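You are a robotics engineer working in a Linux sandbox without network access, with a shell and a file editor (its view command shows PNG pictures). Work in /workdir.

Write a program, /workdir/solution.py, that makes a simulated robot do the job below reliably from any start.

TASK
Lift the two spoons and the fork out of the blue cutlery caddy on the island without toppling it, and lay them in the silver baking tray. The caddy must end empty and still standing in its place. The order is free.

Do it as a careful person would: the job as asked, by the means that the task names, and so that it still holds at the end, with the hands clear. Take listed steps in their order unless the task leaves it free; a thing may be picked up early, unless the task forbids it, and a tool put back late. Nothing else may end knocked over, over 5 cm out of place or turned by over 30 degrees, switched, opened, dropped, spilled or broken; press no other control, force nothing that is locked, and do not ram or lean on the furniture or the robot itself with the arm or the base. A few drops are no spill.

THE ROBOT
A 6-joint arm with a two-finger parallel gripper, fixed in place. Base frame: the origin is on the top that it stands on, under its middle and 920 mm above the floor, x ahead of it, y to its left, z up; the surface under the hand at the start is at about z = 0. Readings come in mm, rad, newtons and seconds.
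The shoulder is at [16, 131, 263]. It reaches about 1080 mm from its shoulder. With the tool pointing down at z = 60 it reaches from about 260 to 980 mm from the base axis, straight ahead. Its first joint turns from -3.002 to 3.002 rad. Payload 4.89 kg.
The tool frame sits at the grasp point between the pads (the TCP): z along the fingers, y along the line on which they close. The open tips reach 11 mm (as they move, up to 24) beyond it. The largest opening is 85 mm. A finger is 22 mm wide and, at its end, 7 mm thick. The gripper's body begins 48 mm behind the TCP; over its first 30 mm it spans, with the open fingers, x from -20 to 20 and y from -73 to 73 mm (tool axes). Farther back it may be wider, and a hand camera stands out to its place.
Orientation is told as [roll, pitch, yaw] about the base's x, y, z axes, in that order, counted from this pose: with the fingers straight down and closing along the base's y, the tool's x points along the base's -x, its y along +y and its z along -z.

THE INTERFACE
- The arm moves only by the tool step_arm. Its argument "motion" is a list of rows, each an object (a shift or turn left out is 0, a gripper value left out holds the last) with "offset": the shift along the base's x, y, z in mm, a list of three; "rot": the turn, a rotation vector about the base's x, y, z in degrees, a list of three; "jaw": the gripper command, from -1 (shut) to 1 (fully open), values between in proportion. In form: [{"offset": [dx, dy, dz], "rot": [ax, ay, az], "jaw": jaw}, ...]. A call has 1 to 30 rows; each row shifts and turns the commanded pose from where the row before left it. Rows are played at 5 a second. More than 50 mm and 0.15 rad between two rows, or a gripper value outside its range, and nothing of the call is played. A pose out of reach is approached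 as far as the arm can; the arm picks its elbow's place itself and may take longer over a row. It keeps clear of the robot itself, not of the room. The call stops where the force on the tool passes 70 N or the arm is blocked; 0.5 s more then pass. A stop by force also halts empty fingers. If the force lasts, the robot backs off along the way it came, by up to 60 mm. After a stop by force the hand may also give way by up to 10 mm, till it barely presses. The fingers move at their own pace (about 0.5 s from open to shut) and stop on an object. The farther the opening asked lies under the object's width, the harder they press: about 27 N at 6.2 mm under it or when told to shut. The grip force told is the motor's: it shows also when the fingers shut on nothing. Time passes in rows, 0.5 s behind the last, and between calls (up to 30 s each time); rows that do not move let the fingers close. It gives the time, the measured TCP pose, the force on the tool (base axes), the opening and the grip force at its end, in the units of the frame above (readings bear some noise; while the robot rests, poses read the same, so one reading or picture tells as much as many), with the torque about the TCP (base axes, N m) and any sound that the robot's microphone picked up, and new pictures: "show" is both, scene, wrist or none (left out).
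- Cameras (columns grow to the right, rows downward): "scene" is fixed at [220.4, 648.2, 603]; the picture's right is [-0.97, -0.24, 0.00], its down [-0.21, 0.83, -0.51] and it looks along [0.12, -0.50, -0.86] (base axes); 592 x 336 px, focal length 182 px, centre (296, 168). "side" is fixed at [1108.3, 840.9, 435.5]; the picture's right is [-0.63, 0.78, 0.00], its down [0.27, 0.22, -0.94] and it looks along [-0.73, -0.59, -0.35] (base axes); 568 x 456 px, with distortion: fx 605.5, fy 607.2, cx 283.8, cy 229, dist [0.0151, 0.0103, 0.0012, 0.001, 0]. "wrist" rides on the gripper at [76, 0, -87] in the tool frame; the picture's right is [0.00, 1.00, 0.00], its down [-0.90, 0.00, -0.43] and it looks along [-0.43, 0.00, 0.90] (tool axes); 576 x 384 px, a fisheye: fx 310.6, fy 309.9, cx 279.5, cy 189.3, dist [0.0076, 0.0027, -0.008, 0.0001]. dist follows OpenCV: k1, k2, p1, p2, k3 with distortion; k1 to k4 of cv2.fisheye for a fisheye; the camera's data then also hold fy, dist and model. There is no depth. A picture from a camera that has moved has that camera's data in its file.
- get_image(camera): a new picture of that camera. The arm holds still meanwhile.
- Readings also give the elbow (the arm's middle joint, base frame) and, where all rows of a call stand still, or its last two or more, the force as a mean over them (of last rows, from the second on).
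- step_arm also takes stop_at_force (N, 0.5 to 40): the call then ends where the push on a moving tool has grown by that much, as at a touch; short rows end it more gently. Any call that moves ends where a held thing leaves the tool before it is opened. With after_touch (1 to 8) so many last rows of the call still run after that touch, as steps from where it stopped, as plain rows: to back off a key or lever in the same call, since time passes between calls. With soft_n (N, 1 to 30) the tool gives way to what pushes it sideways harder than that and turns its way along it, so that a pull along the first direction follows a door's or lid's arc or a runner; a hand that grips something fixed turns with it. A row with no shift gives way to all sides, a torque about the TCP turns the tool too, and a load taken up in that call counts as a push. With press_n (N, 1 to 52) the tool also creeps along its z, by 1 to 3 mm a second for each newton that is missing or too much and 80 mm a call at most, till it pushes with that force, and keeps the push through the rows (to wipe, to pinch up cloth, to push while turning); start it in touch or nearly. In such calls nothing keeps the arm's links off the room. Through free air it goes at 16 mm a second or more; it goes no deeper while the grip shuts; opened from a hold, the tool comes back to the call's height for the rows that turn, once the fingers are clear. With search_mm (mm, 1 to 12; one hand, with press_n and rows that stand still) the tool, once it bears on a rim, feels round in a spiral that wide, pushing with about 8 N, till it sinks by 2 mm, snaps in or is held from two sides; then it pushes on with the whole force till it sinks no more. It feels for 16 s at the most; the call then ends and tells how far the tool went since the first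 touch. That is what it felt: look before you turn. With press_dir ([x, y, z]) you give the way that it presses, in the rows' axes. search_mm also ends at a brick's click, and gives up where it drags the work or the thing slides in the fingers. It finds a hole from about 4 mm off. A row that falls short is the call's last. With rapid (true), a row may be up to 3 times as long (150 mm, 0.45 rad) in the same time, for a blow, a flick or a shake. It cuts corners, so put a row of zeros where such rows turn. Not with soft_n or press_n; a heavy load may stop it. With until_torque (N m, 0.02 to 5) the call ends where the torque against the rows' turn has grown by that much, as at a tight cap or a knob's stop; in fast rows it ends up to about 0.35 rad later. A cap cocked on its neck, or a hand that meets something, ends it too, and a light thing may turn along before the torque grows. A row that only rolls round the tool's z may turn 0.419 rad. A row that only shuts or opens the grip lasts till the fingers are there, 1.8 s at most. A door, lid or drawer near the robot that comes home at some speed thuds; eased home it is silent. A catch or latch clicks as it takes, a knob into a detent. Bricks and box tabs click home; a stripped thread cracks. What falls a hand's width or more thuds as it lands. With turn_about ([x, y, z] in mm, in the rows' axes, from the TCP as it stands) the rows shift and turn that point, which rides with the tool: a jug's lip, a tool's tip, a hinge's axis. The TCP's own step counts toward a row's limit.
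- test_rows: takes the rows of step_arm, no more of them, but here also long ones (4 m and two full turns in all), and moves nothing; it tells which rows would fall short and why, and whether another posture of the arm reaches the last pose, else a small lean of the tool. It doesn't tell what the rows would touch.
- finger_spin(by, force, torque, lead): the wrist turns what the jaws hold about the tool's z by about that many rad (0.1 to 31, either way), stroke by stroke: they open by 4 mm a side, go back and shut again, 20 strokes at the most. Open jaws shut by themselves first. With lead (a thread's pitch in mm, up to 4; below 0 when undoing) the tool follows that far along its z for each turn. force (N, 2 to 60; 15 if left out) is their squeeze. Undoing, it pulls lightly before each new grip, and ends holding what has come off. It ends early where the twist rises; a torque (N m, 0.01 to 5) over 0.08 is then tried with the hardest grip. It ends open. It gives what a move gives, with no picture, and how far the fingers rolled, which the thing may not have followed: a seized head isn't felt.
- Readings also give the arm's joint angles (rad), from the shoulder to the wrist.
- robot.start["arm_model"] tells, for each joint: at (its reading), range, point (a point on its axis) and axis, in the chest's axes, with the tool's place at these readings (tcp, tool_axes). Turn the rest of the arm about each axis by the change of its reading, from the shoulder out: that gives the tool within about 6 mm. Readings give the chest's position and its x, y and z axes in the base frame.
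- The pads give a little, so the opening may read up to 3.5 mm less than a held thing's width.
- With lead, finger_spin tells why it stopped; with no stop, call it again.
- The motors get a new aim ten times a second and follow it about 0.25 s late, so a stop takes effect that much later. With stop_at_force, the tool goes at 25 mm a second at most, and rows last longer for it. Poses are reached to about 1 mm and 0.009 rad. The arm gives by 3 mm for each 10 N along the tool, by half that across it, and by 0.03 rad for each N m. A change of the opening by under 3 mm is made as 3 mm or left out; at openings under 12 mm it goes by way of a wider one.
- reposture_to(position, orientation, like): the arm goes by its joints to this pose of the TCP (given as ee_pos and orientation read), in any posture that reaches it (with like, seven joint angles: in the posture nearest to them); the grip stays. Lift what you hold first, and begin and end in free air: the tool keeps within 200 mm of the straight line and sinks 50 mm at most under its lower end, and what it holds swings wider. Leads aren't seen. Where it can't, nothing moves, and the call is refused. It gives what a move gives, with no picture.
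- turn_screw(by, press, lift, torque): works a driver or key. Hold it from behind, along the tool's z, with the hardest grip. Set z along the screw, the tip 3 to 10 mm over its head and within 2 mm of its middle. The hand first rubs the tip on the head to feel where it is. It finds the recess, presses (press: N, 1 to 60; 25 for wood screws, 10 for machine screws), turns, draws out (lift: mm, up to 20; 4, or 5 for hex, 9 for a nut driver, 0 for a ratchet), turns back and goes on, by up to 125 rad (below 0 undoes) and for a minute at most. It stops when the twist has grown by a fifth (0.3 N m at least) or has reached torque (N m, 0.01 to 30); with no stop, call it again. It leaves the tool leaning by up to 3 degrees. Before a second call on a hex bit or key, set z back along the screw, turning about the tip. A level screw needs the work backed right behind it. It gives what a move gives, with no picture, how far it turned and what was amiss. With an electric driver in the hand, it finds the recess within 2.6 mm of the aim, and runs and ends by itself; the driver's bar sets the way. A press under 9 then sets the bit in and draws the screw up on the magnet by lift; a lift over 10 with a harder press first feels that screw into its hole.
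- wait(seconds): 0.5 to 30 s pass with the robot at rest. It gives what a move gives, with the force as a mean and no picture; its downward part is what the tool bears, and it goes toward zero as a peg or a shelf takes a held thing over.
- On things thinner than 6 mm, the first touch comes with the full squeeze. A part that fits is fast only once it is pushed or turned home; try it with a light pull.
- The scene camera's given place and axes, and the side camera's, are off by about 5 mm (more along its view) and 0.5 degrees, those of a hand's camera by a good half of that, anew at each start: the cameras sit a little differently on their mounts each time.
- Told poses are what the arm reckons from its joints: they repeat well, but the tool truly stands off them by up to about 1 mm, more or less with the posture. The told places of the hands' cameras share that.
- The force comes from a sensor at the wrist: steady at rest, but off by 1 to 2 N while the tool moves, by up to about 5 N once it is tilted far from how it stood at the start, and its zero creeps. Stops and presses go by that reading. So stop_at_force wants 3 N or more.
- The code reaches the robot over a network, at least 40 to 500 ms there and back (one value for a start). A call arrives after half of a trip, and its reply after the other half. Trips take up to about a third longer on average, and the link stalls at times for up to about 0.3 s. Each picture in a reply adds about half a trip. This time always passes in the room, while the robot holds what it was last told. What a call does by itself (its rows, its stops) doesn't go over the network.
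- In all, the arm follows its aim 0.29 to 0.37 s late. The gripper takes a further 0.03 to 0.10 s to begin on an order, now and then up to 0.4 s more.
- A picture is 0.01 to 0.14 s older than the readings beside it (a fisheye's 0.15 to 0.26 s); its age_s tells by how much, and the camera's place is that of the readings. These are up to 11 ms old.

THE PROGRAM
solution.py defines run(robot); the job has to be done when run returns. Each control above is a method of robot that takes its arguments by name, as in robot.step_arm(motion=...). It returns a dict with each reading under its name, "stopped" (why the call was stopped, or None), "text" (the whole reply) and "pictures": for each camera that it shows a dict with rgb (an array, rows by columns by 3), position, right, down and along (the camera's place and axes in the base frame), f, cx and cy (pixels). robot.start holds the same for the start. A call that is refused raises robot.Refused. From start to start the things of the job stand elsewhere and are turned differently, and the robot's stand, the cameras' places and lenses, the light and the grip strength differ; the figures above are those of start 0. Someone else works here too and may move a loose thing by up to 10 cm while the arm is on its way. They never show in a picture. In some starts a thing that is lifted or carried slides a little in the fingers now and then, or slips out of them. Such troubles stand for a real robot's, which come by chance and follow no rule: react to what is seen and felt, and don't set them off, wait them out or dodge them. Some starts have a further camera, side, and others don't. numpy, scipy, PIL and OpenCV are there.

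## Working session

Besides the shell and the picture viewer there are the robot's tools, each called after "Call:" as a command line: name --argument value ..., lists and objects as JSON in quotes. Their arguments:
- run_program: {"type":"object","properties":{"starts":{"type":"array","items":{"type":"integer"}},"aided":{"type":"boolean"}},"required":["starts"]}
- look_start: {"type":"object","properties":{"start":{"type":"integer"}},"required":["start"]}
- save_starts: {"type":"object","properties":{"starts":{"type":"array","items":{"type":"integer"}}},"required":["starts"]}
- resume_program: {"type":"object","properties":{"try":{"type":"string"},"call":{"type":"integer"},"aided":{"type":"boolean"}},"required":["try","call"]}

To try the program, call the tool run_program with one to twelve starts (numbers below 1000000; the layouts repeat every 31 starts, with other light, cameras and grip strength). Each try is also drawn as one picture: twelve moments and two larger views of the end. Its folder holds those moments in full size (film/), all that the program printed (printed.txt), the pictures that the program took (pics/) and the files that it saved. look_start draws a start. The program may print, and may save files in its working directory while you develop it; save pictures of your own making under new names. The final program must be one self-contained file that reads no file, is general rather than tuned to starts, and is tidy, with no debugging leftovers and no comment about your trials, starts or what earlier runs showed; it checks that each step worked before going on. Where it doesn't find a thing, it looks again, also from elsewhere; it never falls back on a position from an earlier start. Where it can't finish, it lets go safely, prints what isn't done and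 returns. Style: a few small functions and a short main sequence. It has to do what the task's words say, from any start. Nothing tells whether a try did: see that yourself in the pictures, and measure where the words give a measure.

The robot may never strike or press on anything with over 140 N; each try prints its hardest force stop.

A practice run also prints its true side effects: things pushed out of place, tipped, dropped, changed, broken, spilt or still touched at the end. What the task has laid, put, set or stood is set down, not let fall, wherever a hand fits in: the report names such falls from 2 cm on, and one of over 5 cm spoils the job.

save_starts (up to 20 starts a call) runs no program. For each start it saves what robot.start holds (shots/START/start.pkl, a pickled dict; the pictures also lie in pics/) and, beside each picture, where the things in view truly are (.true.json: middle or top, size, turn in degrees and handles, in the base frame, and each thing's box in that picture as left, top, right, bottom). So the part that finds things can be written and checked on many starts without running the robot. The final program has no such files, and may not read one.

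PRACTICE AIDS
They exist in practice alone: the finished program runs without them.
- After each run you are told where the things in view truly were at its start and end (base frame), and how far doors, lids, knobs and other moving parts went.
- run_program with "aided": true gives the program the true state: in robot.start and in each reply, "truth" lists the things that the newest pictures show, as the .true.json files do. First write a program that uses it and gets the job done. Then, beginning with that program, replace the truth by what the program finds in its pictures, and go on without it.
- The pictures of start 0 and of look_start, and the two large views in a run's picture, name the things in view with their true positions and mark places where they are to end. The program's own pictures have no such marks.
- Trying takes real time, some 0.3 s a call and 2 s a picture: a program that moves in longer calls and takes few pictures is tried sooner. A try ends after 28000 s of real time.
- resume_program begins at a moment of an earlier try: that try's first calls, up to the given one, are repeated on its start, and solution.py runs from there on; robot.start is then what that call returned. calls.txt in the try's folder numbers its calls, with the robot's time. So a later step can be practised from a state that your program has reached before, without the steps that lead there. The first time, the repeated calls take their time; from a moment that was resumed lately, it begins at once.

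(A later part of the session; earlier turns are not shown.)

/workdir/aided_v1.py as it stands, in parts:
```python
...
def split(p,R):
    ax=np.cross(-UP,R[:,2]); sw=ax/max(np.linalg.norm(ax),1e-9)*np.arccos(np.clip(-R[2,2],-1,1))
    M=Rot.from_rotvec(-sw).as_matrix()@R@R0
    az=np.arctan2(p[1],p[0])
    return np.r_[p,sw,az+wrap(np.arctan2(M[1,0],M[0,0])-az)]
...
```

```bash
cd /workdir && sed -n 318,448p final.py; python3 -m pyflakes final.py 2>&1 | head; cp final.py solution.py; cp final.py final_v16.py
```

```text
    necks, feet = np.arange(3, 56, 4.0), [5, 20, 36, 52]
    spots = lattice(necks, necks, feet, feet, np.radians(np.arange(0, 360 if kind == "spoon" else 180, 30)))
    neck, foot = spots[:, :2] * cell, spots[:, 2:4] * cell
    heads = foot + unit(np.c_[neck - foot, np.full(len(spots), DIVIDER_TOP - WALL)])[:, :2] * HEAD_TO_FOOT
    pose, quality = best_fit(score, np.c_[heads, foot, spots[:, 4]], [2.5, 2.5, 8, 8, 0.25], keep=30)
    heads, axes = standing_frames(pose[None])
    return turn @ heads[0] + shift, turn @ axes[0], quality


def find_standing(views, caddy):
    """The head point and axes of each piece that stands in the caddy."""
    for view in views:
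        view.erase(upright(CADDY, caddy[None])[0])
    fits = [max((fit_standing(views, caddy, kind, cell) for kind in CUTLERY), key=lambda fit: fit[2])
            for cell in lattice([-1, 1], [-1, 1])]
    return [(head, axes) for head, axes, quality in fits if quality > 0.4]


def level_guesses(views, outline, centre, z):
    """Poses round the centre at which an outline lying level at height z meets the most edges of grey things."""
    cell, middle = 3.0, 40
    grid = plane(centre, 300, cell, z)
    near_grey = cv2.dilate(np.clip(colours(views, grid)[1] + 0.7, 0, 1), np.ones((3, 3)))
    probes = [grid[:, :, None] + np.outer([-5, 5], heading(angle)) for angle in (0.0, np.pi / 4)]
    maps = [near_grey * support(views, lines, 1, 3) for lines in probes]
    allowed, guesses = np.linalg.norm(grid[..., :2] - centre[:2], axis=2) < 240, []
    for yaw in np.radians(np.arange(0, 360, 3)):
        lines = upright(outline, np.array([[0, 0, yaw]]))[0]
        spots = tuple(np.round(lines.mean(1)[:, :2] / cell).astype(int).T + middle)
        response = 0
        for edges, wave in zip(maps, (np.cos, np.sin)):
            template = np.zeros((2 * middle + 1, 2 * middle + 1), np.float32)
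            np.add.at(template, spots, wave(2 * bearing(lines[:, 1] - lines[:, 0])))
            response += cv2.filter2D(edges, -1, template, borderType=cv2.BORDER_CONSTANT)
        guesses += [(x, y, yaw, z, 0) for x, y, _ in grid[allowed][np.argpartition(-response[allowed], 20)[:20]]]
    return np.array(guesses)


def lying_frames(poses):
    """Middles and axes of lying pieces, from poses (x, y, yaw, z, slope)."""
    return poses[:, [0, 1, 3]], Rotation.from_euler("ZY", poses[:, [2, 4]] * [1, -1]).as_matrix()


def fit_lying(views, outline, handicap, centre):
    """Pose, strokes and quality of a piece with this outline lying round the centre.

    All its sides must show as edges that stop at its ends, it must be grey, and the ground alike on both sides.
    """
    head, left = outline[:, 0, 0] > 33, outline[:, 0, 1] > 0
    ends = outline[abs(outline[:, :, 0]).max(1) > 85]
    beyond = np.concatenate([ends + np.sign(ends[..., :1]) * [shift, 0, 0] for shift in (25, 45)])
    flanks = strokes([[(-90, y, 0), (30, y, 0)] for y in (-12, 0, 12)], 15)

    def score(poses, blur):
        frames = lying_frames(poses)
        edges = support(views, placed(outline, *frames), blur, 3)
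        sides = np.stack([edges[:, part & side].mean(1) for part in (head, ~head) for side in (left, ~left)])
        running_on = np.maximum(support(views, placed(beyond, *frames), blur), 0).mean(1)
        grey = colours(views, placed(flanks, *frames).mean(2))[1].reshape(len(poses), 3, -1).mean(2).T
        sunk = np.maximum(abs(poses[:, 4]) * HALF_LENGTH - poses[:, 3], 0)
        flaws = 0.5 * running_on + 0.2 * (1 - grey[1]) + 0.15 * abs(grey[0] - grey[2]) + 0.02 * sunk
        return (sides.mean(0) + sides.min(0)) / 2 - flaws - handicap

    guesses = np.concatenate([level_guesses(views, outline, centre, z) for z in (5, 17)])
    pose, quality = best_fit(score, guesses, [2.5, 2.5, 0.025, 4, 0.06], keep=40)
    return pose, placed(outline, *lying_frames(pose[None]))[0], quality


def find_lying(views, tray, centre):
    """The pieces that lie round the centre, each as its pose followed by the quality of the fit."""
    rim = [tray_outline(-inset, TRAY_TOP - min(inset, 13)) for inset in np.arange(-2, 21, 3.0)]
    lines, found = upright(np.concatenate(rim), tray[None])[0], []
    while len(found) < PIECES:
        for view in views:
            view.erase(lines)
        pose, lines, quality = max((fit_lying(views, *shape, centre) for shape in LYING), key=lambda fit: fit[2])
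        if quality < 0.36:
            break
        found.append(np.r_[pose, quality])
    return np.reshape(found, (-1, 6))


# ---------------------------------------------------------------- moving

def tool_axes(yaw, tilt=0.0, roll=0.0):
    """The tool with its fingers down, tilted toward the yaw and then rolled about that heading."""
    return Rotation.from_euler("ZXY", [yaw, roll, -tilt]).as_matrix() @ FINGERS_DOWN


def posture(position, axes):
    """The tool's lean (a rotation vector) and twist, counted from its bearing."""
    turn = about_z(-bearing(position)) * Rotation.from_matrix(axes @ FINGERS_DOWN)
    twist = wrap(2 * np.arctan2(*turn.as_quat()[2:]))
    return np.r_[(turn * about_z(-twist)).as_rotvec(), twist]


def rows_between(start, goal, step, turn=0.135):
    """Rows along a straight line that bends round the base and keeps the wrist within its range."""
    points = np.linspace(start[0], goal[0], 1000)
    radius = np.linalg.norm(points[:, :2], axis=1, keepdims=True)
    points[:, :2] *= np.maximum(1, min(radius[0, 0], radius[-1, 0], 480) / radius)
    postures = np.linspace(posture(*start), posture(*goal), len(points))
    turns = about_z(bearing(points)) * Rotation.from_rotvec(postures[:, :3]) * about_z(postures[:, 3])
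    lengths, angles = np.linalg.norm(np.diff(points, axis=0), axis=1), (turns[1:] * turns[:-1].inv()).magnitude()
    total = np.r_[0, np.cumsum(np.maximum(lengths / step, angles / turn) + 1e-9)]
    marks = np.searchsorted(total, np.linspace(0, total[-1], int(total[-1]) + 2))
    return [{"offset": (points[b] - points[a]).tolist(),
             "rot": (turns[b] * turns[a].inv()).as_rotvec(degrees=True).tolist()} for a, b in zip(marks, marks[1:])]


class Arm:
    """The robot with its latest readings, its present grasp and the places where it lost a piece."""

    def __init__(self, robot):
        self.robot, self.state = robot, robot.start
        self.mounting_error = np.zeros(3)
        self.grasp, self.slips = None, []

    def pose(self):
        axes = Rotation.from_euler("xyz", self.state["orientation"]).as_matrix() @ FINGERS_DOWN
        return np.array(self.state["ee_pos"], float), axes

    def holds(self):
        return self.state["finger_force"] > 5 and self.state["width"] > 1.2

    def can_reach(self, axes, *positions):
        poses = [self.pose()] + [(position, axes) for position in positions]
        rows = [row for start, goal in zip(poses, poses[1:]) for row in rows_between(start, goal, 200, 0.4)]
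        return "would fall short" not in self.robot.test_rows(motion=rows)["text"]
python3.13: No module named pyflakes
```

Call:
run_program --starts '[89,100,93,99,70,88,96,83,92,78,90,94]'

```text
start 89: the program ran to its end; ended at 409 s after 198 calls; force stops 0; side effects: none; picture: runs/026_start89/film.png
truly, at the start (base frame, mm): spoon middle [598.0, 471.0, 101.0], turned 93.0 degrees; baking tray middle [348.0, 615.0, 9.0], turned 86.0 degrees; spoon middle [602.0, 409.0, 93.0], turned 93.0 degrees; fork middle [660.0, 378.0, 100.0], turned -88.0 degrees; cutlery caddy middle [629.0, 424.0, 74.0], turned -177.0 degrees; mug middle [309.0, 186.0, 49.0], turned 135.0 degrees
truly, at the end (base frame, mm): spoon middle [321.0, 563.0, 8.0], turned 92.0 degrees; baking tray middle [348.0, 615.0, 9.0], turned 86.0 degrees; spoon middle [252.0, 572.0, 8.0], turned 90.0 degrees; fork middle [352.0, 728.0, 6.0], turned 179.0 degrees; cutlery caddy middle [629.0, 425.0, 74.0], turned -177.0 degrees
Done: the caddy stands empty and the three pieces lie in the tray.

start 100: the program ran to its end; ended at 373 s after 196 calls; force stops 0; side effects: none; picture: runs/026_start100/film.png
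truly, at the start (base frame, mm): spoon middle [285.0, 723.0, 101.0], turned 138.0 degrees; baking tray middle [51.0, 693.0, 9.0], turned 91.0 degrees; spoon middle [331.0, 682.0, 93.0], turned 138.0 degrees; fork middle [395.0, 701.0, 100.0], turned -43.0 degrees; cutlery caddy middle [340.0, 712.0, 74.0], turned -132.0 degrees; mug middle [282.0, 317.0, 49.0], turned 180.0 degrees
truly, at the end (base frame, mm): spoon middle [37.0, 641.0, 8.0], turned 96.0 degrees; baking tray middle [52.0, 693.0, 9.0], turned 91.0 degrees; spoon middle [-39.0, 642.0, 8.0], turned 97.0 degrees; fork middle [113.0, 635.0, 6.0], turned 95.0 degrees; cutlery caddy middle [340.0, 712.0, 74.0], turned -132.0 degrees
Done: the caddy stands empty and the three pieces lie in the tray.

start 93: the program ran to its end; ended at 393 s after 185 calls; force stops 0; side effects: none; picture: runs/026_start93/film.png
truly, at the start (base frame, mm): spoon middle [646.0, 352.0, 101.0], turned 93.0 degrees; baking tray middle [360.0, 466.0, 9.0], turned -6.0 degrees; spoon middle [650.0, 291.0, 93.0], turned 93.0 degrees; fork middle [708.0, 260.0, 100.0], turned -88.0 degrees; cutlery caddy middle [677.0, 305.0, 74.0], turned -177.0 degrees; mug middle [357.0, 68.0, 49.0], turned 135.0 degrees
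truly, at the end (base frame, mm): spoon middle [371.0, 459.0, 8.0], turned 175.0 degrees; baking tray middle [360.0, 466.0, 9.0], turned -6.0 degrees; spoon middle [356.0, 384.0, 8.0], turned 176.0 degrees; fork middle [367.0, 533.0, 6.0], turned 177.0 degrees; cutlery caddy middle [677.0, 305.0, 74.0], turned -177.0 degrees
truly, parts that move: island top near drawer slides from 0 (shut) to 390 (open) mm: 0 at the start, 0 to 0 on the way, 0 at the end; island middle near drawer slides from 0 (shut) to 390 (open) mm: 0 at the start, 0 to 0 on the way, 0 at the end; island top far drawer slides from 0 (shut) to 390 (open) mm: 0 at the start, 0 to 0 on the way, 0 at the end
Done: the caddy stands empty and the three pieces lie in the tray.

start 99: the program ran to its end; ended at 346 s after 186 calls; force stops 0; side effects: none; picture: runs/026_start99/film.png
truly, at the start (base frame, mm): spoon middle [583.0, 416.0, 101.0], turned 93.0 degrees; baking tray middle [269.0, 534.0, 9.0], turned -16.0 degrees; spoon middle [586.0, 354.0, 93.0], turned 93.0 degrees; fork middle [645.0, 323.0, 100.0], turned -88.0 degrees; cutlery caddy middle [614.0, 369.0, 74.0], turned -177.0 degrees
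truly, at the end (base frame, mm): spoon middle [269.0, 531.0, 8.0], turned 170.0 degrees; baking tray middle [269.0, 534.0, 9.0], turned -16.0 degrees; spoon middle [260.0, 455.0, 8.0], turned -10.0 degrees; fork middle [270.0, 605.0, 6.0], turned -12.0 degrees; cutlery caddy middle [614.0, 369.0, 74.0], turned -177.0 degrees
Done: the caddy stands empty and the three pieces lie in the tray.

start 70: the program ran to its end; ended at 463 s after 212 calls; force stops 0; side effects: none; picture: runs/026_start70/film.png
truly, at the start (base frame, mm): spoon middle [649.0, 316.0, 101.0], turned 93.0 degrees; baking tray middle [110.0, 380.0, 9.0], turned -23.0 degrees; spoon middle [652.0, 254.0, 93.0], turned 93.0 degrees; fork middle [710.0, 223.0, 100.0], turned -88.0 degrees; cutlery caddy middle [680.0, 269.0, 74.0], turned -177.0 degrees
truly, at the end (base frame, mm): spoon middle [116.0, 369.0, 8.0], turned 159.0 degrees; baking tray middle [110.0, 381.0, 9.0], turned -23.0 degrees; spoon middle [80.0, 306.0, 8.0], turned 162.0 degrees; fork middle [134.0, 442.0, 6.0], turned 161.0 degrees; cutlery caddy middle [680.0, 270.0, 74.0], turned -177.0 degrees
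truly, parts that move: island top far drawer slides from 0 (shut) to 390 (open) mm: 0 at the start, 0 to 0 on the way, 0 at the end; island top near drawer slides from 0 (shut) to 390 (open) mm: 0 at the start, 0 to 0 on the way, 0 at the end; island middle far drawer slides from 0 (shut) to 390 (open) mm: 0 at the start, 0 to 0 on the way, 0 at the end
Done: the caddy stands empty and the three pieces lie in the tray.

start 88: the program ran to its end; ended at 371 s after 185 calls; force stops 0; side effects: none; picture: runs/026_start88/film.png
truly, at the start (base frame, mm): spoon middle [591.0, 329.0, 101.0], turned 93.0 degrees; baking tray middle [323.0, 569.0, 9.0], turned -34.0 degrees; spoon middle [594.0, 267.0, 93.0], turned 93.0 degrees; fork middle [652.0, 236.0, 100.0], turned -88.0 degrees; cutlery caddy middle [622.0, 282.0, 74.0], turned -177.0 degrees
truly, at the end (base frame, mm): spoon middle [322.0, 569.0, 8.0], turned 150.0 degrees; baking tray middle [323.0, 569.0, 9.0], turned -34.0 degrees; spoon middle [299.0, 494.0, 8.0], turned 150.0 degrees; fork middle [365.0, 633.0, 6.0], turned 149.0 degrees; cutlery caddy middle [621.0, 283.0, 74.0], turned -177.0 degrees
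Done: the caddy stands empty and the three pieces lie in the tray.

start 96: the program ran to its end; ended at 349 s after 185 calls; force stops 0; side effects: none; picture: runs/026_start96/film.png
truly, at the start (base frame, mm): spoon middle [591.0, 259.0, 101.0], turned 93.0 degrees; baking tray middle [357.0, 494.0, 9.0], turned 32.0 degrees; spoon middle [595.0, 197.0, 93.0], turned 93.0 degrees; fork middle [653.0, 166.0, 100.0], turned -88.0 degrees; cutlery caddy middle [622.0, 212.0, 74.0], turned -177.0 degrees
truly, at the end (base frame, mm): spoon middle [352.0, 492.0, 8.0], turned 37.0 degrees; baking tray middle [357.0, 494.0, 9.0], turned 32.0 degrees; spoon middle [443.0, 466.0, 8.0], turned 36.0 degrees; fork middle [300.0, 546.0, 6.0], turned 35.0 degrees; cutlery caddy middle [622.0, 213.0, 74.0], turned -177.0 degrees
Done: the caddy stands empty and the three pieces lie in the tray.

start 83: the program ran to its end; ended at 350 s after 185 calls; force stops 0; side effects: none; picture: runs/026_start83/film.png
truly, at the start (base frame, mm): spoon middle [705.0, 302.0, 101.0], turned 93.0 degrees; baking tray middle [418.0, 513.0, 9.0], turned 39.0 degrees; spoon middle [708.0, 240.0, 93.0], turned 93.0 degrees; fork middle [767.0, 209.0, 100.0], turned -88.0 degrees; cutlery caddy middle [736.0, 255.0, 74.0], turned -177.0 degrees
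truly, at the end (base frame, mm): spoon middle [416.0, 513.0, 8.0], turned 45.0 degrees; baking tray middle [418.0, 513.0, 9.0], turned 39.0 degrees; spoon middle [367.0, 577.0, 8.0], turned 45.0 degrees; fork middle [466.0, 455.0, 6.0], turned 42.0 degrees; cutlery caddy middle [736.0, 257.0, 74.0], turned -178.0 degrees
Done: the caddy stands empty and the three pieces lie in the tray.

start 92: the program ran to its end; ended at 392 s after 185 calls; force stops 0; side effects: none; picture: runs/026_start92/film.png
truly, at the start (base frame, mm): spoon middle [644.0, 426.0, 101.0], turned 93.0 degrees; baking tray middle [252.0, 631.0, 9.0], turned -152.0 degrees; spoon middle [647.0, 364.0, 93.0], turned 93.0 degrees; fork middle [705.0, 333.0, 100.0], turned -88.0 degrees; cutlery caddy middle [675.0, 379.0, 74.0], turned -177.0 degrees
truly, at the end (base frame, mm): spoon middle [258.0, 625.0, 8.0], turned 33.0 degrees; baking tray middle [252.0, 631.0, 9.0], turned -152.0 degrees; spoon middle [266.0, 541.0, 8.0], turned 32.0 degrees; fork middle [220.0, 693.0, 6.0], turned 31.0 degrees; cutlery caddy middle [675.0, 379.0, 74.0], turned -177.0 degrees
Done: the caddy stands empty and the three pieces lie in the tray.

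start 78: the program ran to its end; ended at 344 s after 185 calls; force stops 0; side effects: none; picture: runs/026_start78/film.png
truly, at the start (base frame, mm): spoon middle [616.0, -235.0, 101.0], turned 48.0 degrees; baking tray middle [294.0, 150.0, 9.0], turned -102.0 degrees; spoon middle [575.0, -281.0, 93.0], turned 48.0 degrees; fork middle [594.0, -344.0, 100.0], turned -133.0 degrees; cutlery caddy middle [605.0, -290.0, 74.0], turned 138.0 degrees
truly, at the end (base frame, mm): spoon middle [292.0, 152.0, 8.0], turned 83.0 degrees; baking tray middle [294.0, 150.0, 9.0], turned -102.0 degrees; spoon middle [213.0, 169.0, 8.0], turned 84.0 degrees; fork middle [369.0, 145.0, 6.0], turned 78.0 degrees; cutlery caddy middle [605.0, -289.0, 74.0], turned 138.0 degrees
truly, parts that move: island top far drawer slides from 0 (shut) to 390 (open) mm: 0 at the start, 0 to 0 on the way, 0 at the end; island top near drawer slides from 0 (shut) to 390 (open) mm: 0 at the start, 0 to 0 on the way, 0 at the end; island middle near drawer slides from 0 (shut) to 390 (open) mm: 0 at the start, 0 to 0 on the way, 0 at the end
Done: the caddy stands empty and the three pieces lie in the tray.

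start 90: the program ran to its end; ended at 392 s after 185 calls; force stops 0; side effects: none; picture: runs/026_start90/film.png
truly, at the start (base frame, mm): spoon middle [598.0, 400.0, 101.0], turned 93.0 degrees; baking tray middle [252.0, 522.0, 9.0], turned -144.0 degrees; spoon middle [602.0, 339.0, 93.0], turned 93.0 degrees; fork middle [660.0, 308.0, 100.0], turned -88.0 degrees; cutlery caddy middle [629.0, 354.0, 74.0], turned -177.0 degrees; mug middle [309.0, 116.0, 49.0], turned 135.0 degrees
truly, at the end (base frame, mm): spoon middle [245.0, 524.0, 8.0], turned 40.0 degrees; baking tray middle [252.0, 522.0, 9.0], turned -144.0 degrees; spoon middle [293.0, 465.0, 8.0], turned 40.0 degrees; fork middle [216.0, 591.0, 6.0], turned 39.0 degrees; cutlery caddy middle [629.0, 354.0, 74.0], turned -177.0 degrees
Done: the caddy stands empty and the three pieces lie in the tray.

start 94: the program ran to its end; ended at 363 s after 185 calls; force stops 0; side effects: none; picture: runs/026_start94/film.png
truly, at the start (base frame, mm): spoon middle [600.0, 399.0, 101.0], turned 93.0 degrees; baking tray middle [235.0, 392.0, 9.0], turned -139.0 degrees; spoon middle [603.0, 337.0, 93.0], turned 93.0 degrees; fork middle [662.0, 306.0, 100.0], turned -88.0 degrees; cutlery caddy middle [631.0, 352.0, 74.0], turned -177.0 degrees; mug middle [310.0, 114.0, 49.0], turned 135.0 degrees
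truly, at the end (base frame, mm): spoon middle [236.0, 392.0, 8.0], turned 45.0 degrees; baking tray middle [236.0, 392.0, 9.0], turned -139.0 degrees; spoon middle [262.0, 317.0, 8.0], turned 46.0 degrees; fork middle [190.0, 447.0, 6.0], turned 42.0 degrees; cutlery caddy middle [630.0, 353.0, 74.0], turned -178.0 degrees
truly, parts that move: island top near drawer slides from 0 (shut) to 390 (open) mm: 0 at the start, 0 to 0 on the way, 0 at the end
Done: the caddy stands empty and the three pieces lie in the tray.
```

View /workdir/runs/026_start89/film.png

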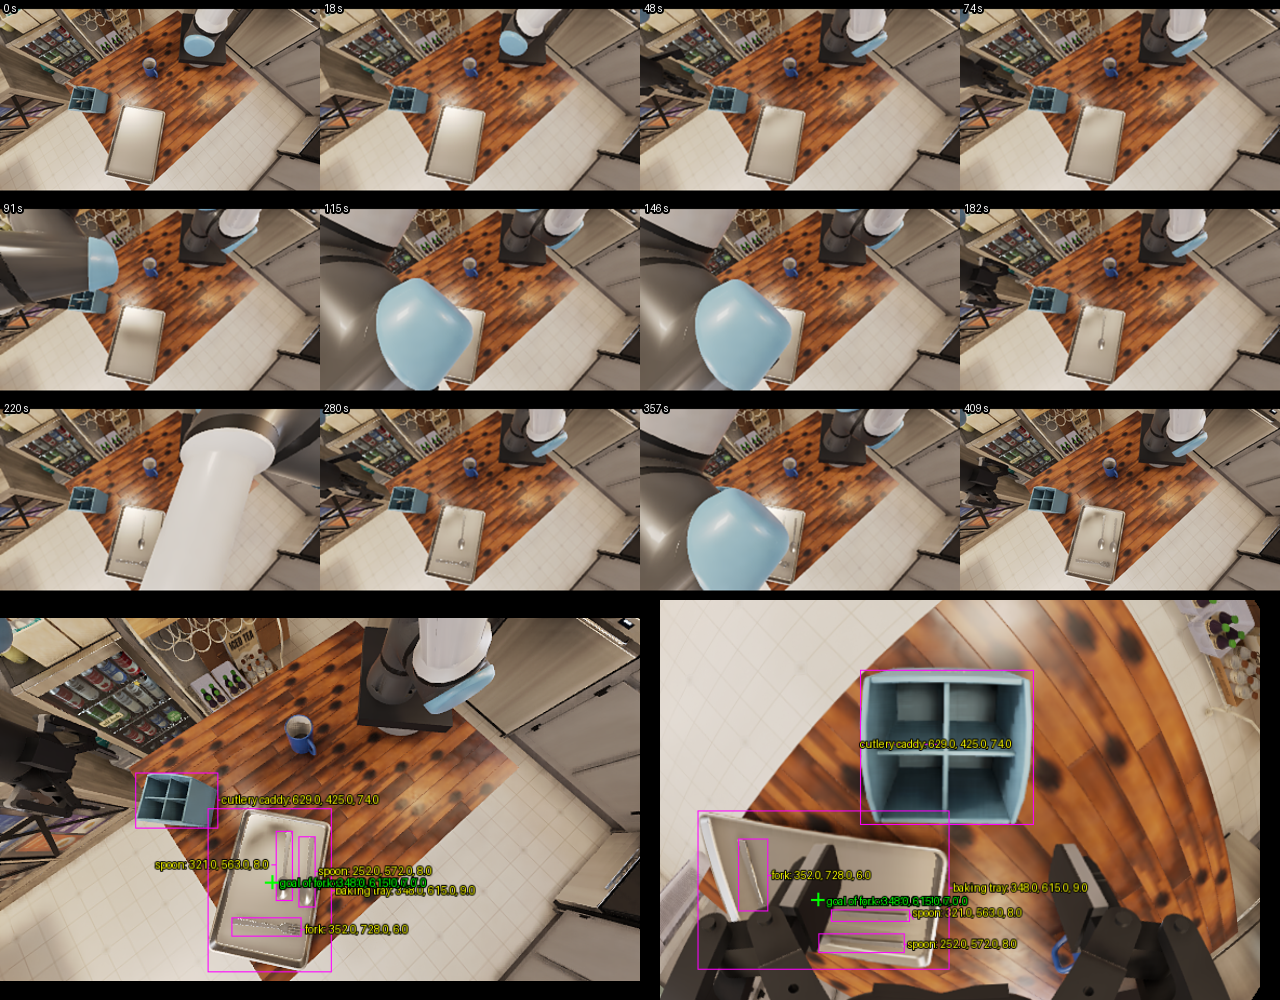

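View /workdir/runs/026_start70/film.png

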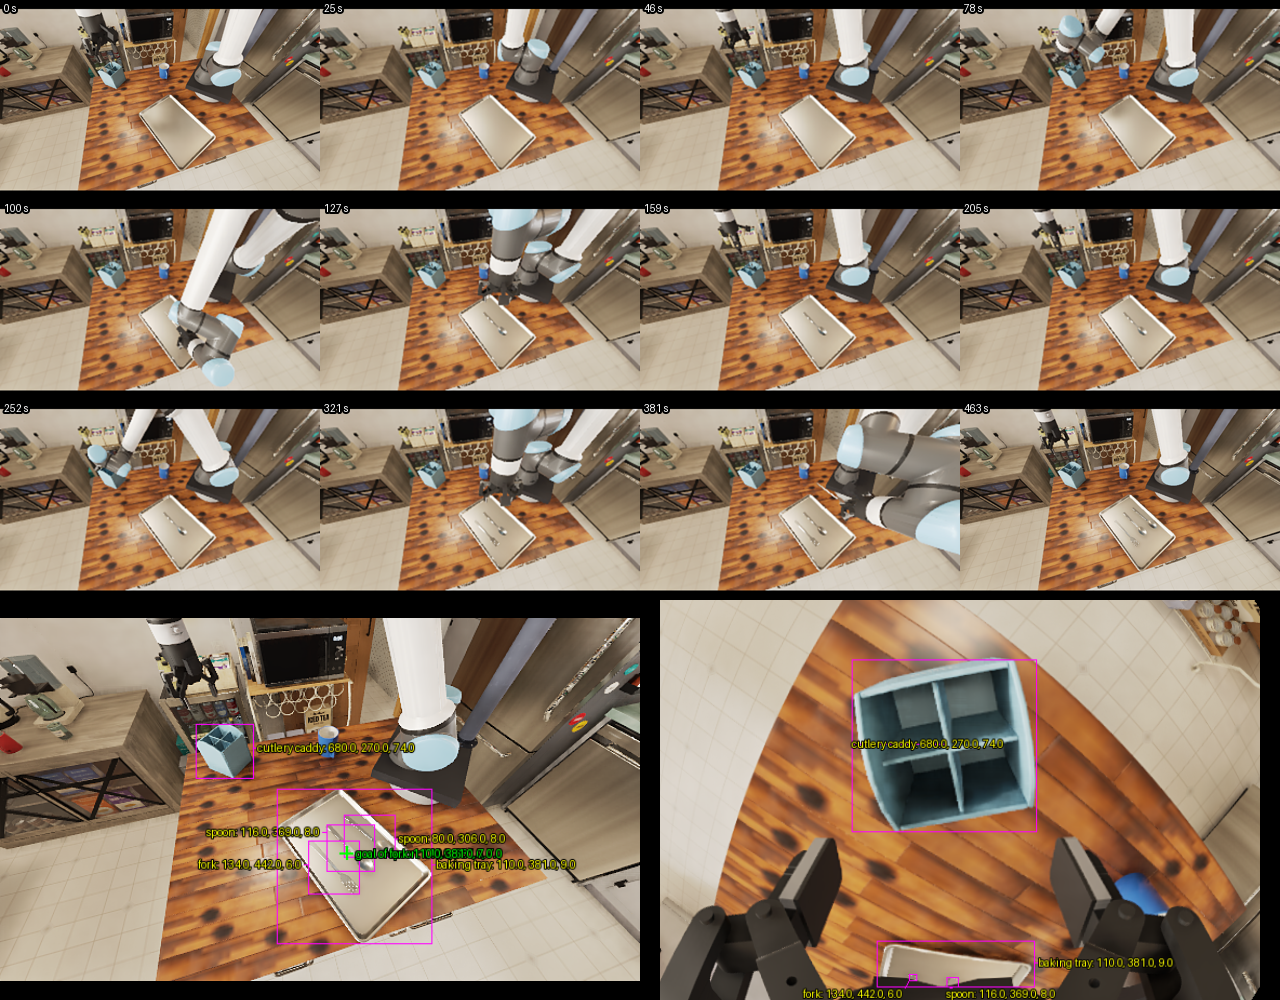

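```bash
cd /workdir && ls runs/026_start70 && cat runs/026_start70/calls.txt | cut -c1-170 | sed -n 1,215p
```

```text
calls.txt
film
film.png
pics
printed.txt
solution.py
1 1.1 s step_arm
2 3.6 s step_arm
3 4.8 s step_arm
4 5.2 s get_image
5 7.3 s step_arm
6 8.5 s step_arm
7 8.8 s get_image
8 12.2 s step_arm
9 13.4 s step_arm
10 13.7 s get_image
11 15.9 s step_arm
12 17.1 s step_arm
13 17.5 s get_image
14 20.9 s step_arm
15 22.0 s step_arm
16 22.4 s get_image
17 24.6 s step_arm
18 25.8 s step_arm
19 26.1 s get_image
20 29.3 s step_arm
21 35.0 s step_arm
22 37.1 s step_arm
23 37.5 s get_image
24 40.3 s step_arm
25 41.5 s step_arm
26 41.8 s get_image
27 44.6 s step_arm
28 45.8 s step_arm
29 46.0 s get_image
30 48.8 s step_arm
31 50.0 s step_arm
32 50.3 s get_image
33 53.1 s step_arm
34 54.3 s step_arm
35 54.6 s get_image
36 57.4 s step_arm
37 58.6 s step_arm
38 58.9 s get_image
39 71.0 s test_rows
40 72.6 s step_arm
41 78.2 s step_arm
42 79.4 s step_arm
43 79.7 s get_image
44 83.9 s step_arm
45 85.2 s step_arm
46 87.8 s step_arm
47 88.1 s test_rows
48 93.7 s step_arm
49 94.9 s step_arm
50 95.2 s get_image
51 97.6 s step_arm
52 100.5 s step_arm
53 102.3 s step_arm
54 104.1 s step_arm
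55 106.1 s step_arm
56 107.6 s step_arm
57 110.2 s step_arm
58 111.4 s step_arm
59 111.7 s get_image
60 115.2 s step_arm
61 116.4 s step_arm
62 116.7 s get_image
63 120.3 s step_arm
64 121.5 s step_arm
65 121.8 s get_image
66 125.5 s step_arm
67 126.7 s step_arm
68 127.0 s get_image
69 142.4 s step_arm
70 146.2 s step_arm
71 147.4 s step_arm
72 147.7 s get_image
73 150.5 s step_arm
74 151.7 s step_arm
75 152.0 s get_image
76 154.8 s step_arm
77 156.0 s step_arm
78 156.3 s get_image
79 159.0 s step_arm
80 160.3 s step_arm
81 160.6 s get_image
82 163.4 s step_arm
83 164.6 s step_arm
84 164.9 s get_image
85 167.8 s step_arm
86 168.9 s step_arm
87 169.2 s get_image
88 181.1 s test_rows
89 182.7 s step_arm
90 188.3 s step_arm
91 189.5 s step_arm
92 189.8 s get_image
93 194.1 s step_arm
94 195.4 s step_arm
95 197.8 s step_arm
96 200.0 s step_arm
97 204.6 s step_arm
98 205.8 s step_arm
99 206.1 s get_image
100 208.8 s step_arm
101 210.0 s step_arm
102 210.3 s get_image
103 213.1 s step_arm
104 214.3 s step_arm
105 214.6 s get_image
106 217.3 s step_arm
107 218.5 s step_arm
108 218.8 s get_image
109 221.6 s step_arm
110 222.8 s step_arm
111 223.1 s get_image
112 225.9 s step_arm
113 227.1 s step_arm
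114 227.4 s get_image
115 239.2 s test_rows
116 241.0 s step_arm
117 246.6 s step_arm
118 247.8 s step_arm
119 248.1 s get_image
120 252.4 s step_arm
121 253.8 s step_arm
122 256.3 s step_arm
123 256.7 s test_rows
124 262.1 s step_arm
125 263.3 s step_arm
126 263.6 s get_image
127 266.3 s step_arm
128 269.3 s step_arm
129 271.2 s step_arm
130 273.0 s step_arm
131 275.0 s step_arm
132 276.5 s step_arm
133 279.1 s step_arm
134 280.3 s step_arm
135 280.6 s get_image
136 284.2 s step_arm
137 285.4 s step_arm
138 285.7 s get_image
139 289.3 s step_arm
140 290.5 s step_arm
141 290.8 s get_image
142 294.4 s step_arm
143 295.6 s step_arm
144 295.9 s get_image
145 321.3 s step_arm
146 325.2 s step_arm
147 326.4 s step_arm
148 326.8 s get_image
149 329.5 s step_arm
150 330.7 s step_arm
151 331.0 s get_image
152 333.8 s step_arm
153 335.0 s step_arm
154 335.2 s get_image
155 338.0 s step_arm
156 339.3 s step_arm
157 339.6 s get_image
158 342.4 s step_arm
159 343.6 s step_arm
160 343.9 s get_image
161 346.6 s step_arm
162 347.8 s step_arm
163 348.1 s get_image
164 358.5 s test_rows
165 360.1 s step_arm
166 365.6 s step_arm
167 366.8 s step_arm
168 367.1 s get_image
169 371.4 s step_arm
170 373.0 s step_arm
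171 375.6 s step_arm
172 375.9 s test_rows
173 381.2 s step_arm
174 382.3 s step_arm
175 382.6 s get_image
176 385.1 s step_arm
177 388.0 s step_arm
178 389.2 s step_arm
179 391.0 s step_arm
180 393.0 s step_arm
181 394.6 s step_arm
182 397.4 s step_arm
183 398.6 s step_arm
184 398.9 s get_image
185 402.5 s step_arm
186 403.7 s step_arm
187 404.0 s get_image
188 407.6 s step_arm
189 408.8 s step_arm
190 409.1 s get_image
191 412.8 s step_arm
192 413.9 s step_arm
193 414.2 s get_image
194 436.3 s step_arm
195 440.1 s step_arm
196 441.2 s step_arm
197 441.6 s get_image
198 444.4 s step_arm
199 445.6 s step_arm
200 445.9 s get_image
201 448.6 s step_arm
202 449.8 s step_arm
203 450.1 s get_image
204 453.0 s step_arm
205 454.1 s step_arm
206 454.4 s get_image
207 457.2 s step_arm
208 458.4 s step_arm
209 458.7 s get_image
210 461.5 s step_arm
211 462.7 s step_arm
212 463.0 s get_image
```

```bash
cd /workdir && for s in 89 100 99 70 88; do echo $s $(awk '{print $4}' runs/026_start$s/calls.txt | sort | uniq -c | tr '\n' ' '); done; ls runs/026_start70/pics | head -80 | tr '\n' ' '
python3 - <<'E'
from PIL import Image
import glob
fs=sorted(glob.glob('/workdir/runs/026_start70/pics/*wrist.png'))
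print(len(fs))
sel=fs[22:32:1]
print([f.split('/')[-1] for f in sel])
W=Image.new('RGB',(576*3,384*2))
for i,f in enumerate([sel[0],sel[1],sel[2],sel[3],sel[5],sel[8]]):
    W.paste(Image.open(f),(576*(i%3),384*(i//3)))
W.save('/workdir/m70.png')
E
```

```text
89 48 get_image 132 step_arm 18 test_rows
100 48 get_image 131 step_arm 17 test_rows
99 48 get_image 132 step_arm 6 test_rows
70 55 get_image 150 step_arm 7 test_rows
88 48 get_image 131 step_arm 6 test_rows
000_scene.json 000_scene.png 000_side.json 000_side.png 000_wrist.json 000_wrist.png 004_wrist.json 004_wrist.png 008_wrist.json 008_wrist.png 012_wrist.json 012_wrist.png 015_wrist.json 015_wrist.png 019_wrist.json 019_wrist.png 023_wrist.json 023_wrist.png 028_wrist.json 028_wrist.png 032_wrist.json 032_wrist.png 036_wrist.json 036_wrist.png 039_wrist.json 039_wrist.png 043_wrist.json 043_wrist.png 047_wrist.json 047_wrist.png 054_wrist.json 054_wrist.png 063_wrist.json 063_wrist.png 074_wrist.json 074_wrist.png 078_wrist.json 078_wrist.png 082_wrist.json 082_wrist.png 086_wrist.json 086_wrist.png 091_wrist.json 091_wrist.png 095_wrist.json 095_wrist.png 098_wrist.json 098_wrist.png 102_wrist.json 102_wrist.png 105_wrist.json 105_wrist.png 109_wrist.json 109_wrist.png 115_wrist.json 115_wrist.png 124_wrist.json 124_wrist.png 127_wrist.json 127_wrist.png 130_wrist.json 130_wrist.png 134_wrist.json 134_wrist.png 137_wrist.json 137_wrist.png 140_wrist.json 140_wrist.png 146_wrist.json 146_wrist.png 154_wrist.json 154_wrist.png 164_wrist.json 164_wrist.png 168_wrist.json 168_wrist.png 171_wrist.json 171_wrist.png 175_wrist.json 175_wrist.png 56
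['102_wrist.png', '105_wrist.png', '109_wrist.png', '115_wrist.png', '124_wrist.png', '127_wrist.png', '130_wrist.png', '134_wrist.png', '137_wrist.png', '140_wrist.png']
```

View /workdir/m70.png

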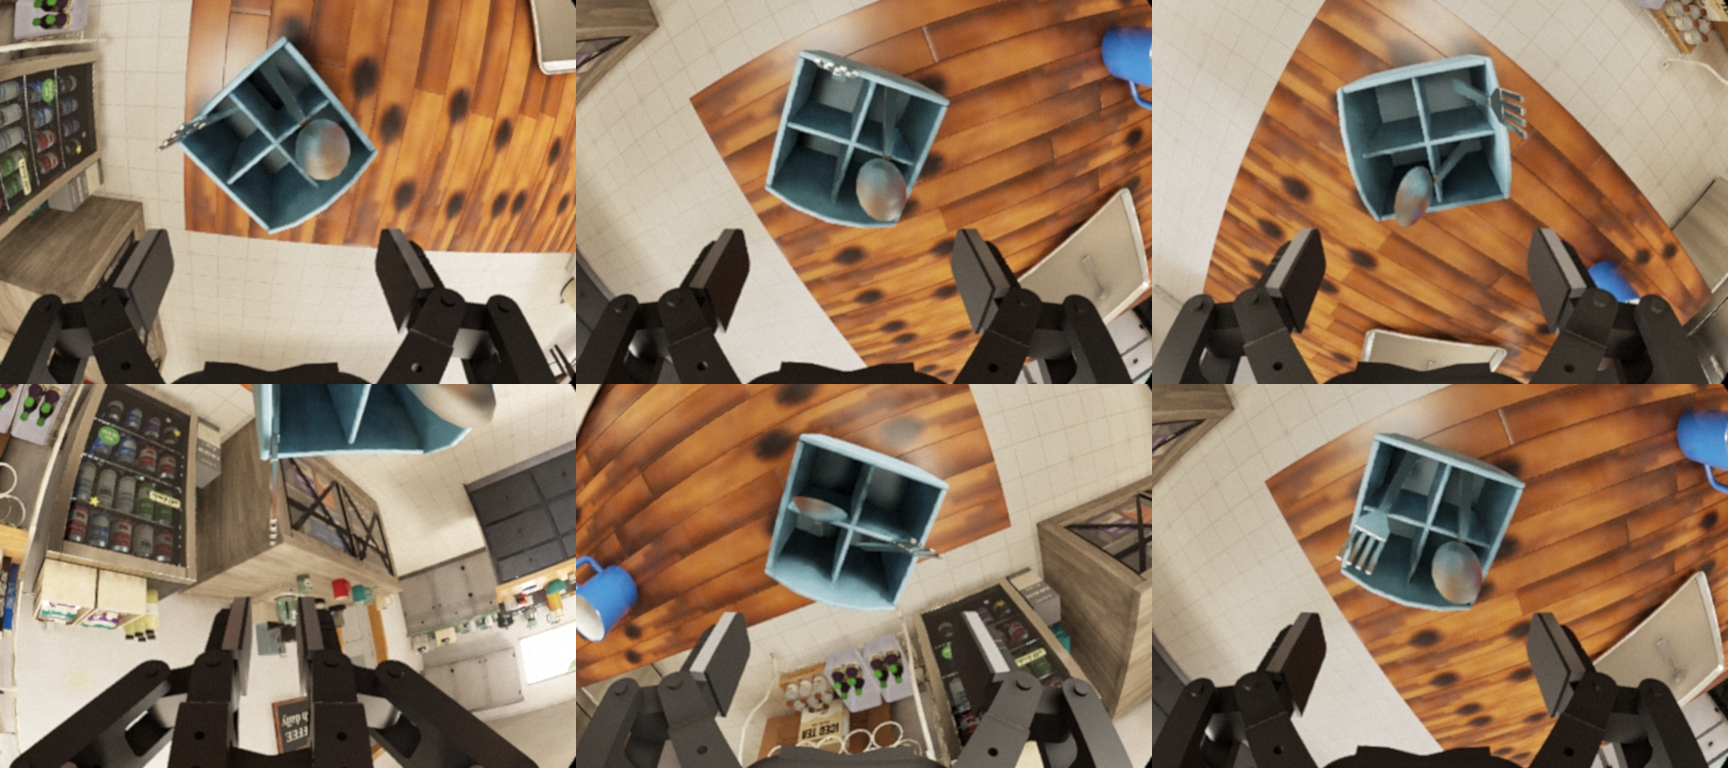

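Call:
run_program --starts '[97]'

```text
start 97: the simulator could not run this start; take another
```

Call:
run_program --starts '[95,98,71,72,73,74,75,76,77,79,80,81]'

```text
start 95: the program ran to its end; ended at 476 s after 212 calls; force stops 0; side effects: none; picture: runs/028_start95/film.png
truly, at the start (base frame, mm): spoon middle [567.0, 235.0, 101.0], turned 93.0 degrees; baking tray middle [231.0, 471.0, 9.0], turned -66.0 degrees; spoon middle [570.0, 173.0, 93.0], turned 93.0 degrees; fork middle [629.0, 142.0, 100.0], turned -88.0 degrees; cutlery caddy middle [598.0, 188.0, 74.0], turned -177.0 degrees; mug middle [277.0, -50.0, 49.0], turned 135.0 degrees
truly, at the end (base frame, mm): spoon middle [233.0, 469.0, 8.0], turned 118.0 degrees; baking tray middle [231.0, 471.0, 9.0], turned -66.0 degrees; spoon middle [293.0, 511.0, 8.0], turned 119.0 degrees; fork middle [162.0, 443.0, 6.0], turned 117.0 degrees; cutlery caddy middle [598.0, 189.0, 74.0], turned -177.0 degrees
Done: the caddy stands empty and the three pieces lie in the tray.

start 98: the program ran to its end; ended at 401 s after 185 calls; force stops 0; side effects: none; picture: runs/028_start98/film.png
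truly, at the start (base frame, mm): spoon middle [619.0, 216.0, 101.0], turned 93.0 degrees; baking tray middle [132.0, 385.0, 9.0], turned -103.0 degrees; spoon middle [622.0, 154.0, 93.0], turned 93.0 degrees; fork middle [681.0, 123.0, 100.0], turned -88.0 degrees; cutlery caddy middle [650.0, 169.0, 74.0], turned -177.0 degrees
truly, at the end (base frame, mm): spoon middle [134.0, 385.0, 8.0], turned 81.0 degrees; baking tray middle [132.0, 385.0, 9.0], turned -103.0 degrees; spoon middle [207.0, 388.0, 8.0], turned 83.0 degrees; fork middle [60.0, 405.0, 6.0], turned 80.0 degrees; cutlery caddy middle [650.0, 169.0, 74.0], turned -177.0 degrees
Done: the caddy stands empty and the three pieces lie in the tray.

start 71: the program ran to its end; ended at 418 s after 185 calls; force stops 0; side effects: none; picture: runs/028_start71/film.png
truly, at the start (base frame, mm): spoon middle [610.0, 459.0, 101.0], turned 93.0 degrees; baking tray middle [226.0, 514.0, 9.0], turned 24.0 degrees; spoon middle [614.0, 397.0, 93.0], turned 93.0 degrees; fork middle [672.0, 366.0, 100.0], turned -88.0 degrees; cutlery caddy middle [641.0, 412.0, 74.0], turned -177.0 degrees; mug middle [321.0, 174.0, 49.0], turned 135.0 degrees
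truly, at the end (base frame, mm): spoon middle [227.0, 512.0, 8.0], turned 29.0 degrees; baking tray middle [226.0, 514.0, 9.0], turned 24.0 degrees; spoon middle [249.0, 441.0, 8.0], turned 32.0 degrees; fork middle [195.0, 583.0, 6.0], turned 27.0 degrees; cutlery caddy middle [641.0, 413.0, 74.0], turned -177.0 degrees
Done: the caddy stands empty and the three pieces lie in the tray.

start 72: the program ran to its end; ended at 376 s after 185 calls; force stops 0; side effects: none; picture: runs/028_start72/film.png
truly, at the start (base frame, mm): spoon middle [697.0, 364.0, 101.0], turned 93.0 degrees; baking tray middle [232.0, 324.0, 9.0], turned -163.0 degrees; spoon middle [700.0, 303.0, 93.0], turned 93.0 degrees; fork middle [758.0, 272.0, 100.0], turned -88.0 degrees; cutlery caddy middle [728.0, 318.0, 74.0], turned -177.0 degrees; mug middle [407.0, 80.0, 49.0], turned 135.0 degrees
truly, at the end (base frame, mm): spoon middle [235.0, 323.0, 8.0], turned 24.0 degrees; baking tray middle [233.0, 322.0, 9.0], turned -163.0 degrees; spoon middle [209.0, 402.0, 8.0], turned 22.0 degrees; fork middle [255.0, 244.0, 6.0], turned 20.0 degrees; cutlery caddy middle [728.0, 318.0, 74.0], turned -177.0 degrees
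truly, parts that move: island top near drawer slides from 0 (shut) to 390 (open) mm: 0 at the start, 0 to 0 on the way, 0 at the end
Done: the caddy stands empty and the three pieces lie in the tray.

start 73: the program ran to its end; ended at 387 s after 186 calls; force stops 0; side effects: none; picture: runs/028_start73/film.png
truly, at the start (base frame, mm): spoon middle [627.0, -285.0, 101.0], turned 48.0 degrees; baking tray middle [379.0, 78.0, 9.0], turned -23.0 degrees; spoon middle [586.0, -331.0, 93.0], turned 48.0 degrees; fork middle [605.0, -394.0, 100.0], turned -133.0 degrees; cutlery caddy middle [616.0, -340.0, 74.0], turned 138.0 degrees; mug middle [221.0, -281.0, 49.0], turned 90.0 degrees
truly, at the end (base frame, mm): spoon middle [381.0, 74.0, 8.0], turned -19.0 degrees; baking tray middle [379.0, 77.0, 9.0], turned -23.0 degrees; spoon middle [369.0, 0.0, 8.0], turned -19.0 degrees; fork middle [408.0, 143.0, 6.0], turned -22.0 degrees; cutlery caddy middle [616.0, -339.0, 74.0], turned 138.0 degrees
truly, parts that move: island top near drawer slides from 0 (shut) to 390 (open) mm: 0 at the start, 0 to 0 on the way, 0 at the end; island top far drawer slides from 0 (shut) to 390 (open) mm: 0 at the start, 0 to 0 on the way, 0 at the end; island middle near drawer slides from 0 (shut) to 390 (open) mm: 0 at the start, 0 to 0 on the way, 0 at the end
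Done: the caddy stands empty and the three pieces lie in the tray.

start 74: the program ran to its end; ended at 446 s after 212 calls; force stops 0; side effects: none; picture: runs/028_start74/film.png
truly, at the start (base frame, mm): spoon middle [610.0, 349.0, 101.0], turned 93.0 degrees; baking tray middle [272.0, 566.0, 9.0], turned -109.0 degrees; spoon middle [614.0, 287.0, 93.0], turned 93.0 degrees; fork middle [672.0, 256.0, 100.0], turned -88.0 degrees; cutlery caddy middle [641.0, 302.0, 74.0], turned -177.0 degrees; mug middle [321.0, 64.0, 49.0], turned 135.0 degrees
truly, at the end (base frame, mm): spoon middle [270.0, 566.0, 8.0], turned 75.0 degrees; baking tray middle [272.0, 566.0, 9.0], turned -109.0 degrees; spoon middle [193.0, 572.0, 8.0], turned 76.0 degrees; fork middle [344.0, 542.0, 6.0], turned 74.0 degrees; cutlery caddy middle [641.0, 303.0, 74.0], turned -177.0 degrees
Done: the caddy stands empty and the three pieces lie in the tray.

start 75: the program ran to its end; ended at 456 s after 185 calls; force stops 0; side effects: none; picture: runs/028_start75/film.png
truly, at the start (base frame, mm): spoon middle [756.0, 30.0, 101.0], turned 48.0 degrees; baking tray middle [331.0, 342.0, 9.0], turned -120.0 degrees; spoon middle [715.0, -16.0, 93.0], turned 48.0 degrees; fork middle [734.0, -79.0, 100.0], turned -133.0 degrees; cutlery caddy middle [745.0, -25.0, 74.0], turned 138.0 degrees; mug middle [350.0, 34.0, 49.0], turned 90.0 degrees
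truly, at the end (base frame, mm): spoon middle [331.0, 342.0, 8.0], turned 66.0 degrees; baking tray middle [332.0, 342.0, 9.0], turned -120.0 degrees; spoon middle [406.0, 326.0, 8.0], turned 67.0 degrees; fork middle [264.0, 383.0, 6.0], turned 63.0 degrees; cutlery caddy middle [745.0, -24.0, 74.0], turned 138.0 degrees
truly, parts that move: island top far drawer slides from 0 (shut) to 390 (open) mm: 0 at the start, 0 to 0 on the way, 0 at the end; island middle near drawer slides from 0 (shut) to 390 (open) mm: 0 at the start, 0 to 0 on the way, 0 at the end; island middle far drawer slides from 0 (shut) to 390 (open) mm: 0 at the start, 0 to 0 on the way, 0 at the end
Done: the caddy stands empty and the three pieces lie in the tray.

start 76: the program ran to its end; ended at 385 s after 186 calls; force stops 0; side effects: none; picture: runs/028_start76/film.png
truly, at the start (base frame, mm): spoon middle [537.0, 533.0, 101.0], turned 93.0 degrees; baking tray middle [31.0, 450.0, 9.0], turned -147.0 degrees; spoon middle [540.0, 471.0, 93.0], turned 93.0 degrees; fork middle [599.0, 440.0, 100.0], turned -88.0 degrees; cutlery caddy middle [568.0, 486.0, 74.0], turned -177.0 degrees; mug middle [247.0, 248.0, 49.0], turned 135.0 degrees
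truly, at the end (base frame, mm): spoon middle [37.0, 450.0, 8.0], turned 38.0 degrees; baking tray middle [31.0, 450.0, 9.0], turned -147.0 degrees; spoon middle [77.0, 386.0, 8.0], turned 39.0 degrees; fork middle [-6.0, 515.0, 6.0], turned 37.0 degrees; cutlery caddy middle [567.0, 488.0, 74.0], turned -178.0 degrees
Done: the caddy stands empty and the three pieces lie in the tray.

start 77: the program ran to its end; ended at 441 s after 186 calls; force stops 0; side effects: none; picture: runs/028_start77/film.png
truly, at the start (base frame, mm): spoon middle [655.0, 415.0, 101.0], turned 93.0 degrees; baking tray middle [213.0, 534.0, 9.0], turned -99.0 degrees; spoon middle [658.0, 353.0, 93.0], turned 93.0 degrees; fork middle [717.0, 322.0, 100.0], turned -88.0 degrees; cutlery caddy middle [686.0, 368.0, 74.0], turned -177.0 degrees
truly, at the end (base frame, mm): spoon middle [212.0, 534.0, 8.0], turned 87.0 degrees; baking tray middle [213.0, 534.0, 9.0], turned -99.0 degrees; spoon middle [289.0, 524.0, 8.0], turned 87.0 degrees; fork middle [135.0, 548.0, 6.0], turned 84.0 degrees; cutlery caddy middle [686.0, 368.0, 74.0], turned -177.0 degrees
Done: the caddy stands empty and the three pieces lie in the tray.

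start 79: the program ran to its end; ended at 397 s after 186 calls; force stops 0; side effects: none; picture: runs/028_start79/film.png
truly, at the start (base frame, mm): spoon middle [634.0, 435.0, 101.0], turned 93.0 degrees; baking tray middle [267.0, 554.0, 9.0], turned -23.0 degrees; spoon middle [638.0, 373.0, 93.0], turned 93.0 degrees; fork middle [696.0, 342.0, 100.0], turned -88.0 degrees; cutlery caddy middle [665.0, 388.0, 74.0], turned -177.0 degrees
truly, at the end (base frame, mm): spoon middle [268.0, 549.0, 8.0], turned -18.0 degrees; baking tray middle [267.0, 554.0, 9.0], turned -23.0 degrees; spoon middle [256.0, 471.0, 8.0], turned -18.0 degrees; fork middle [287.0, 620.0, 6.0], turned -20.0 degrees; cutlery caddy middle [665.0, 389.0, 74.0], turned -177.0 degrees
Done: the caddy stands empty and the three pieces lie in the tray.

start 80: the program ran to its end; ended at 444 s after 185 calls; force stops 0; side effects: none; picture: runs/028_start80/film.png
truly, at the start (base frame, mm): spoon middle [535.0, 57.0, 101.0], turned 138.0 degrees; baking tray middle [264.0, -354.0, 9.0], turned 74.0 degrees; spoon middle [581.0, 16.0, 93.0], turned 138.0 degrees; fork middle [644.0, 35.0, 100.0], turned -43.0 degrees; cutlery caddy middle [590.0, 46.0, 74.0], turned -132.0 degrees; mug middle [531.0, -349.0, 49.0], turned -180.0 degrees
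truly, at the end (base frame, mm): spoon middle [261.0, -355.0, 8.0], turned -103.0 degrees; baking tray middle [264.0, -354.0, 9.0], turned 74.0 degrees; spoon middle [188.0, -350.0, 8.0], turned -102.0 degrees; fork middle [345.0, -320.0, 6.0], turned -106.0 degrees; cutlery caddy middle [589.0, 46.0, 74.0], turned -132.0 degrees
Done: the caddy stands empty and the three pieces lie in the tray.

start 81: the program ran to its end; ended at 441 s after 185 calls; force stops 0; side effects: none; picture: runs/028_start81/film.png
truly, at the start (base frame, mm): spoon middle [673.0, 270.0, 101.0], turned 93.0 degrees; baking tray middle [202.0, 404.0, 9.0], turned 6.0 degrees; spoon middle [677.0, 208.0, 93.0], turned 93.0 degrees; fork middle [735.0, 178.0, 100.0], turned -88.0 degrees; cutlery caddy middle [704.0, 223.0, 74.0], turned -177.0 degrees; mug middle [384.0, -14.0, 49.0], turned 135.0 degrees
truly, at the end (base frame, mm): spoon middle [197.0, 407.0, 8.0], turned 11.0 degrees; baking tray middle [202.0, 404.0, 9.0], turned 6.0 degrees; spoon middle [195.0, 485.0, 8.0], turned 10.0 degrees; fork middle [175.0, 325.0, 6.0], turned 8.0 degrees; cutlery caddy middle [704.0, 225.0, 74.0], turned -177.0 degrees
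Done: the caddy stands empty and the three pieces lie in the tray.
```

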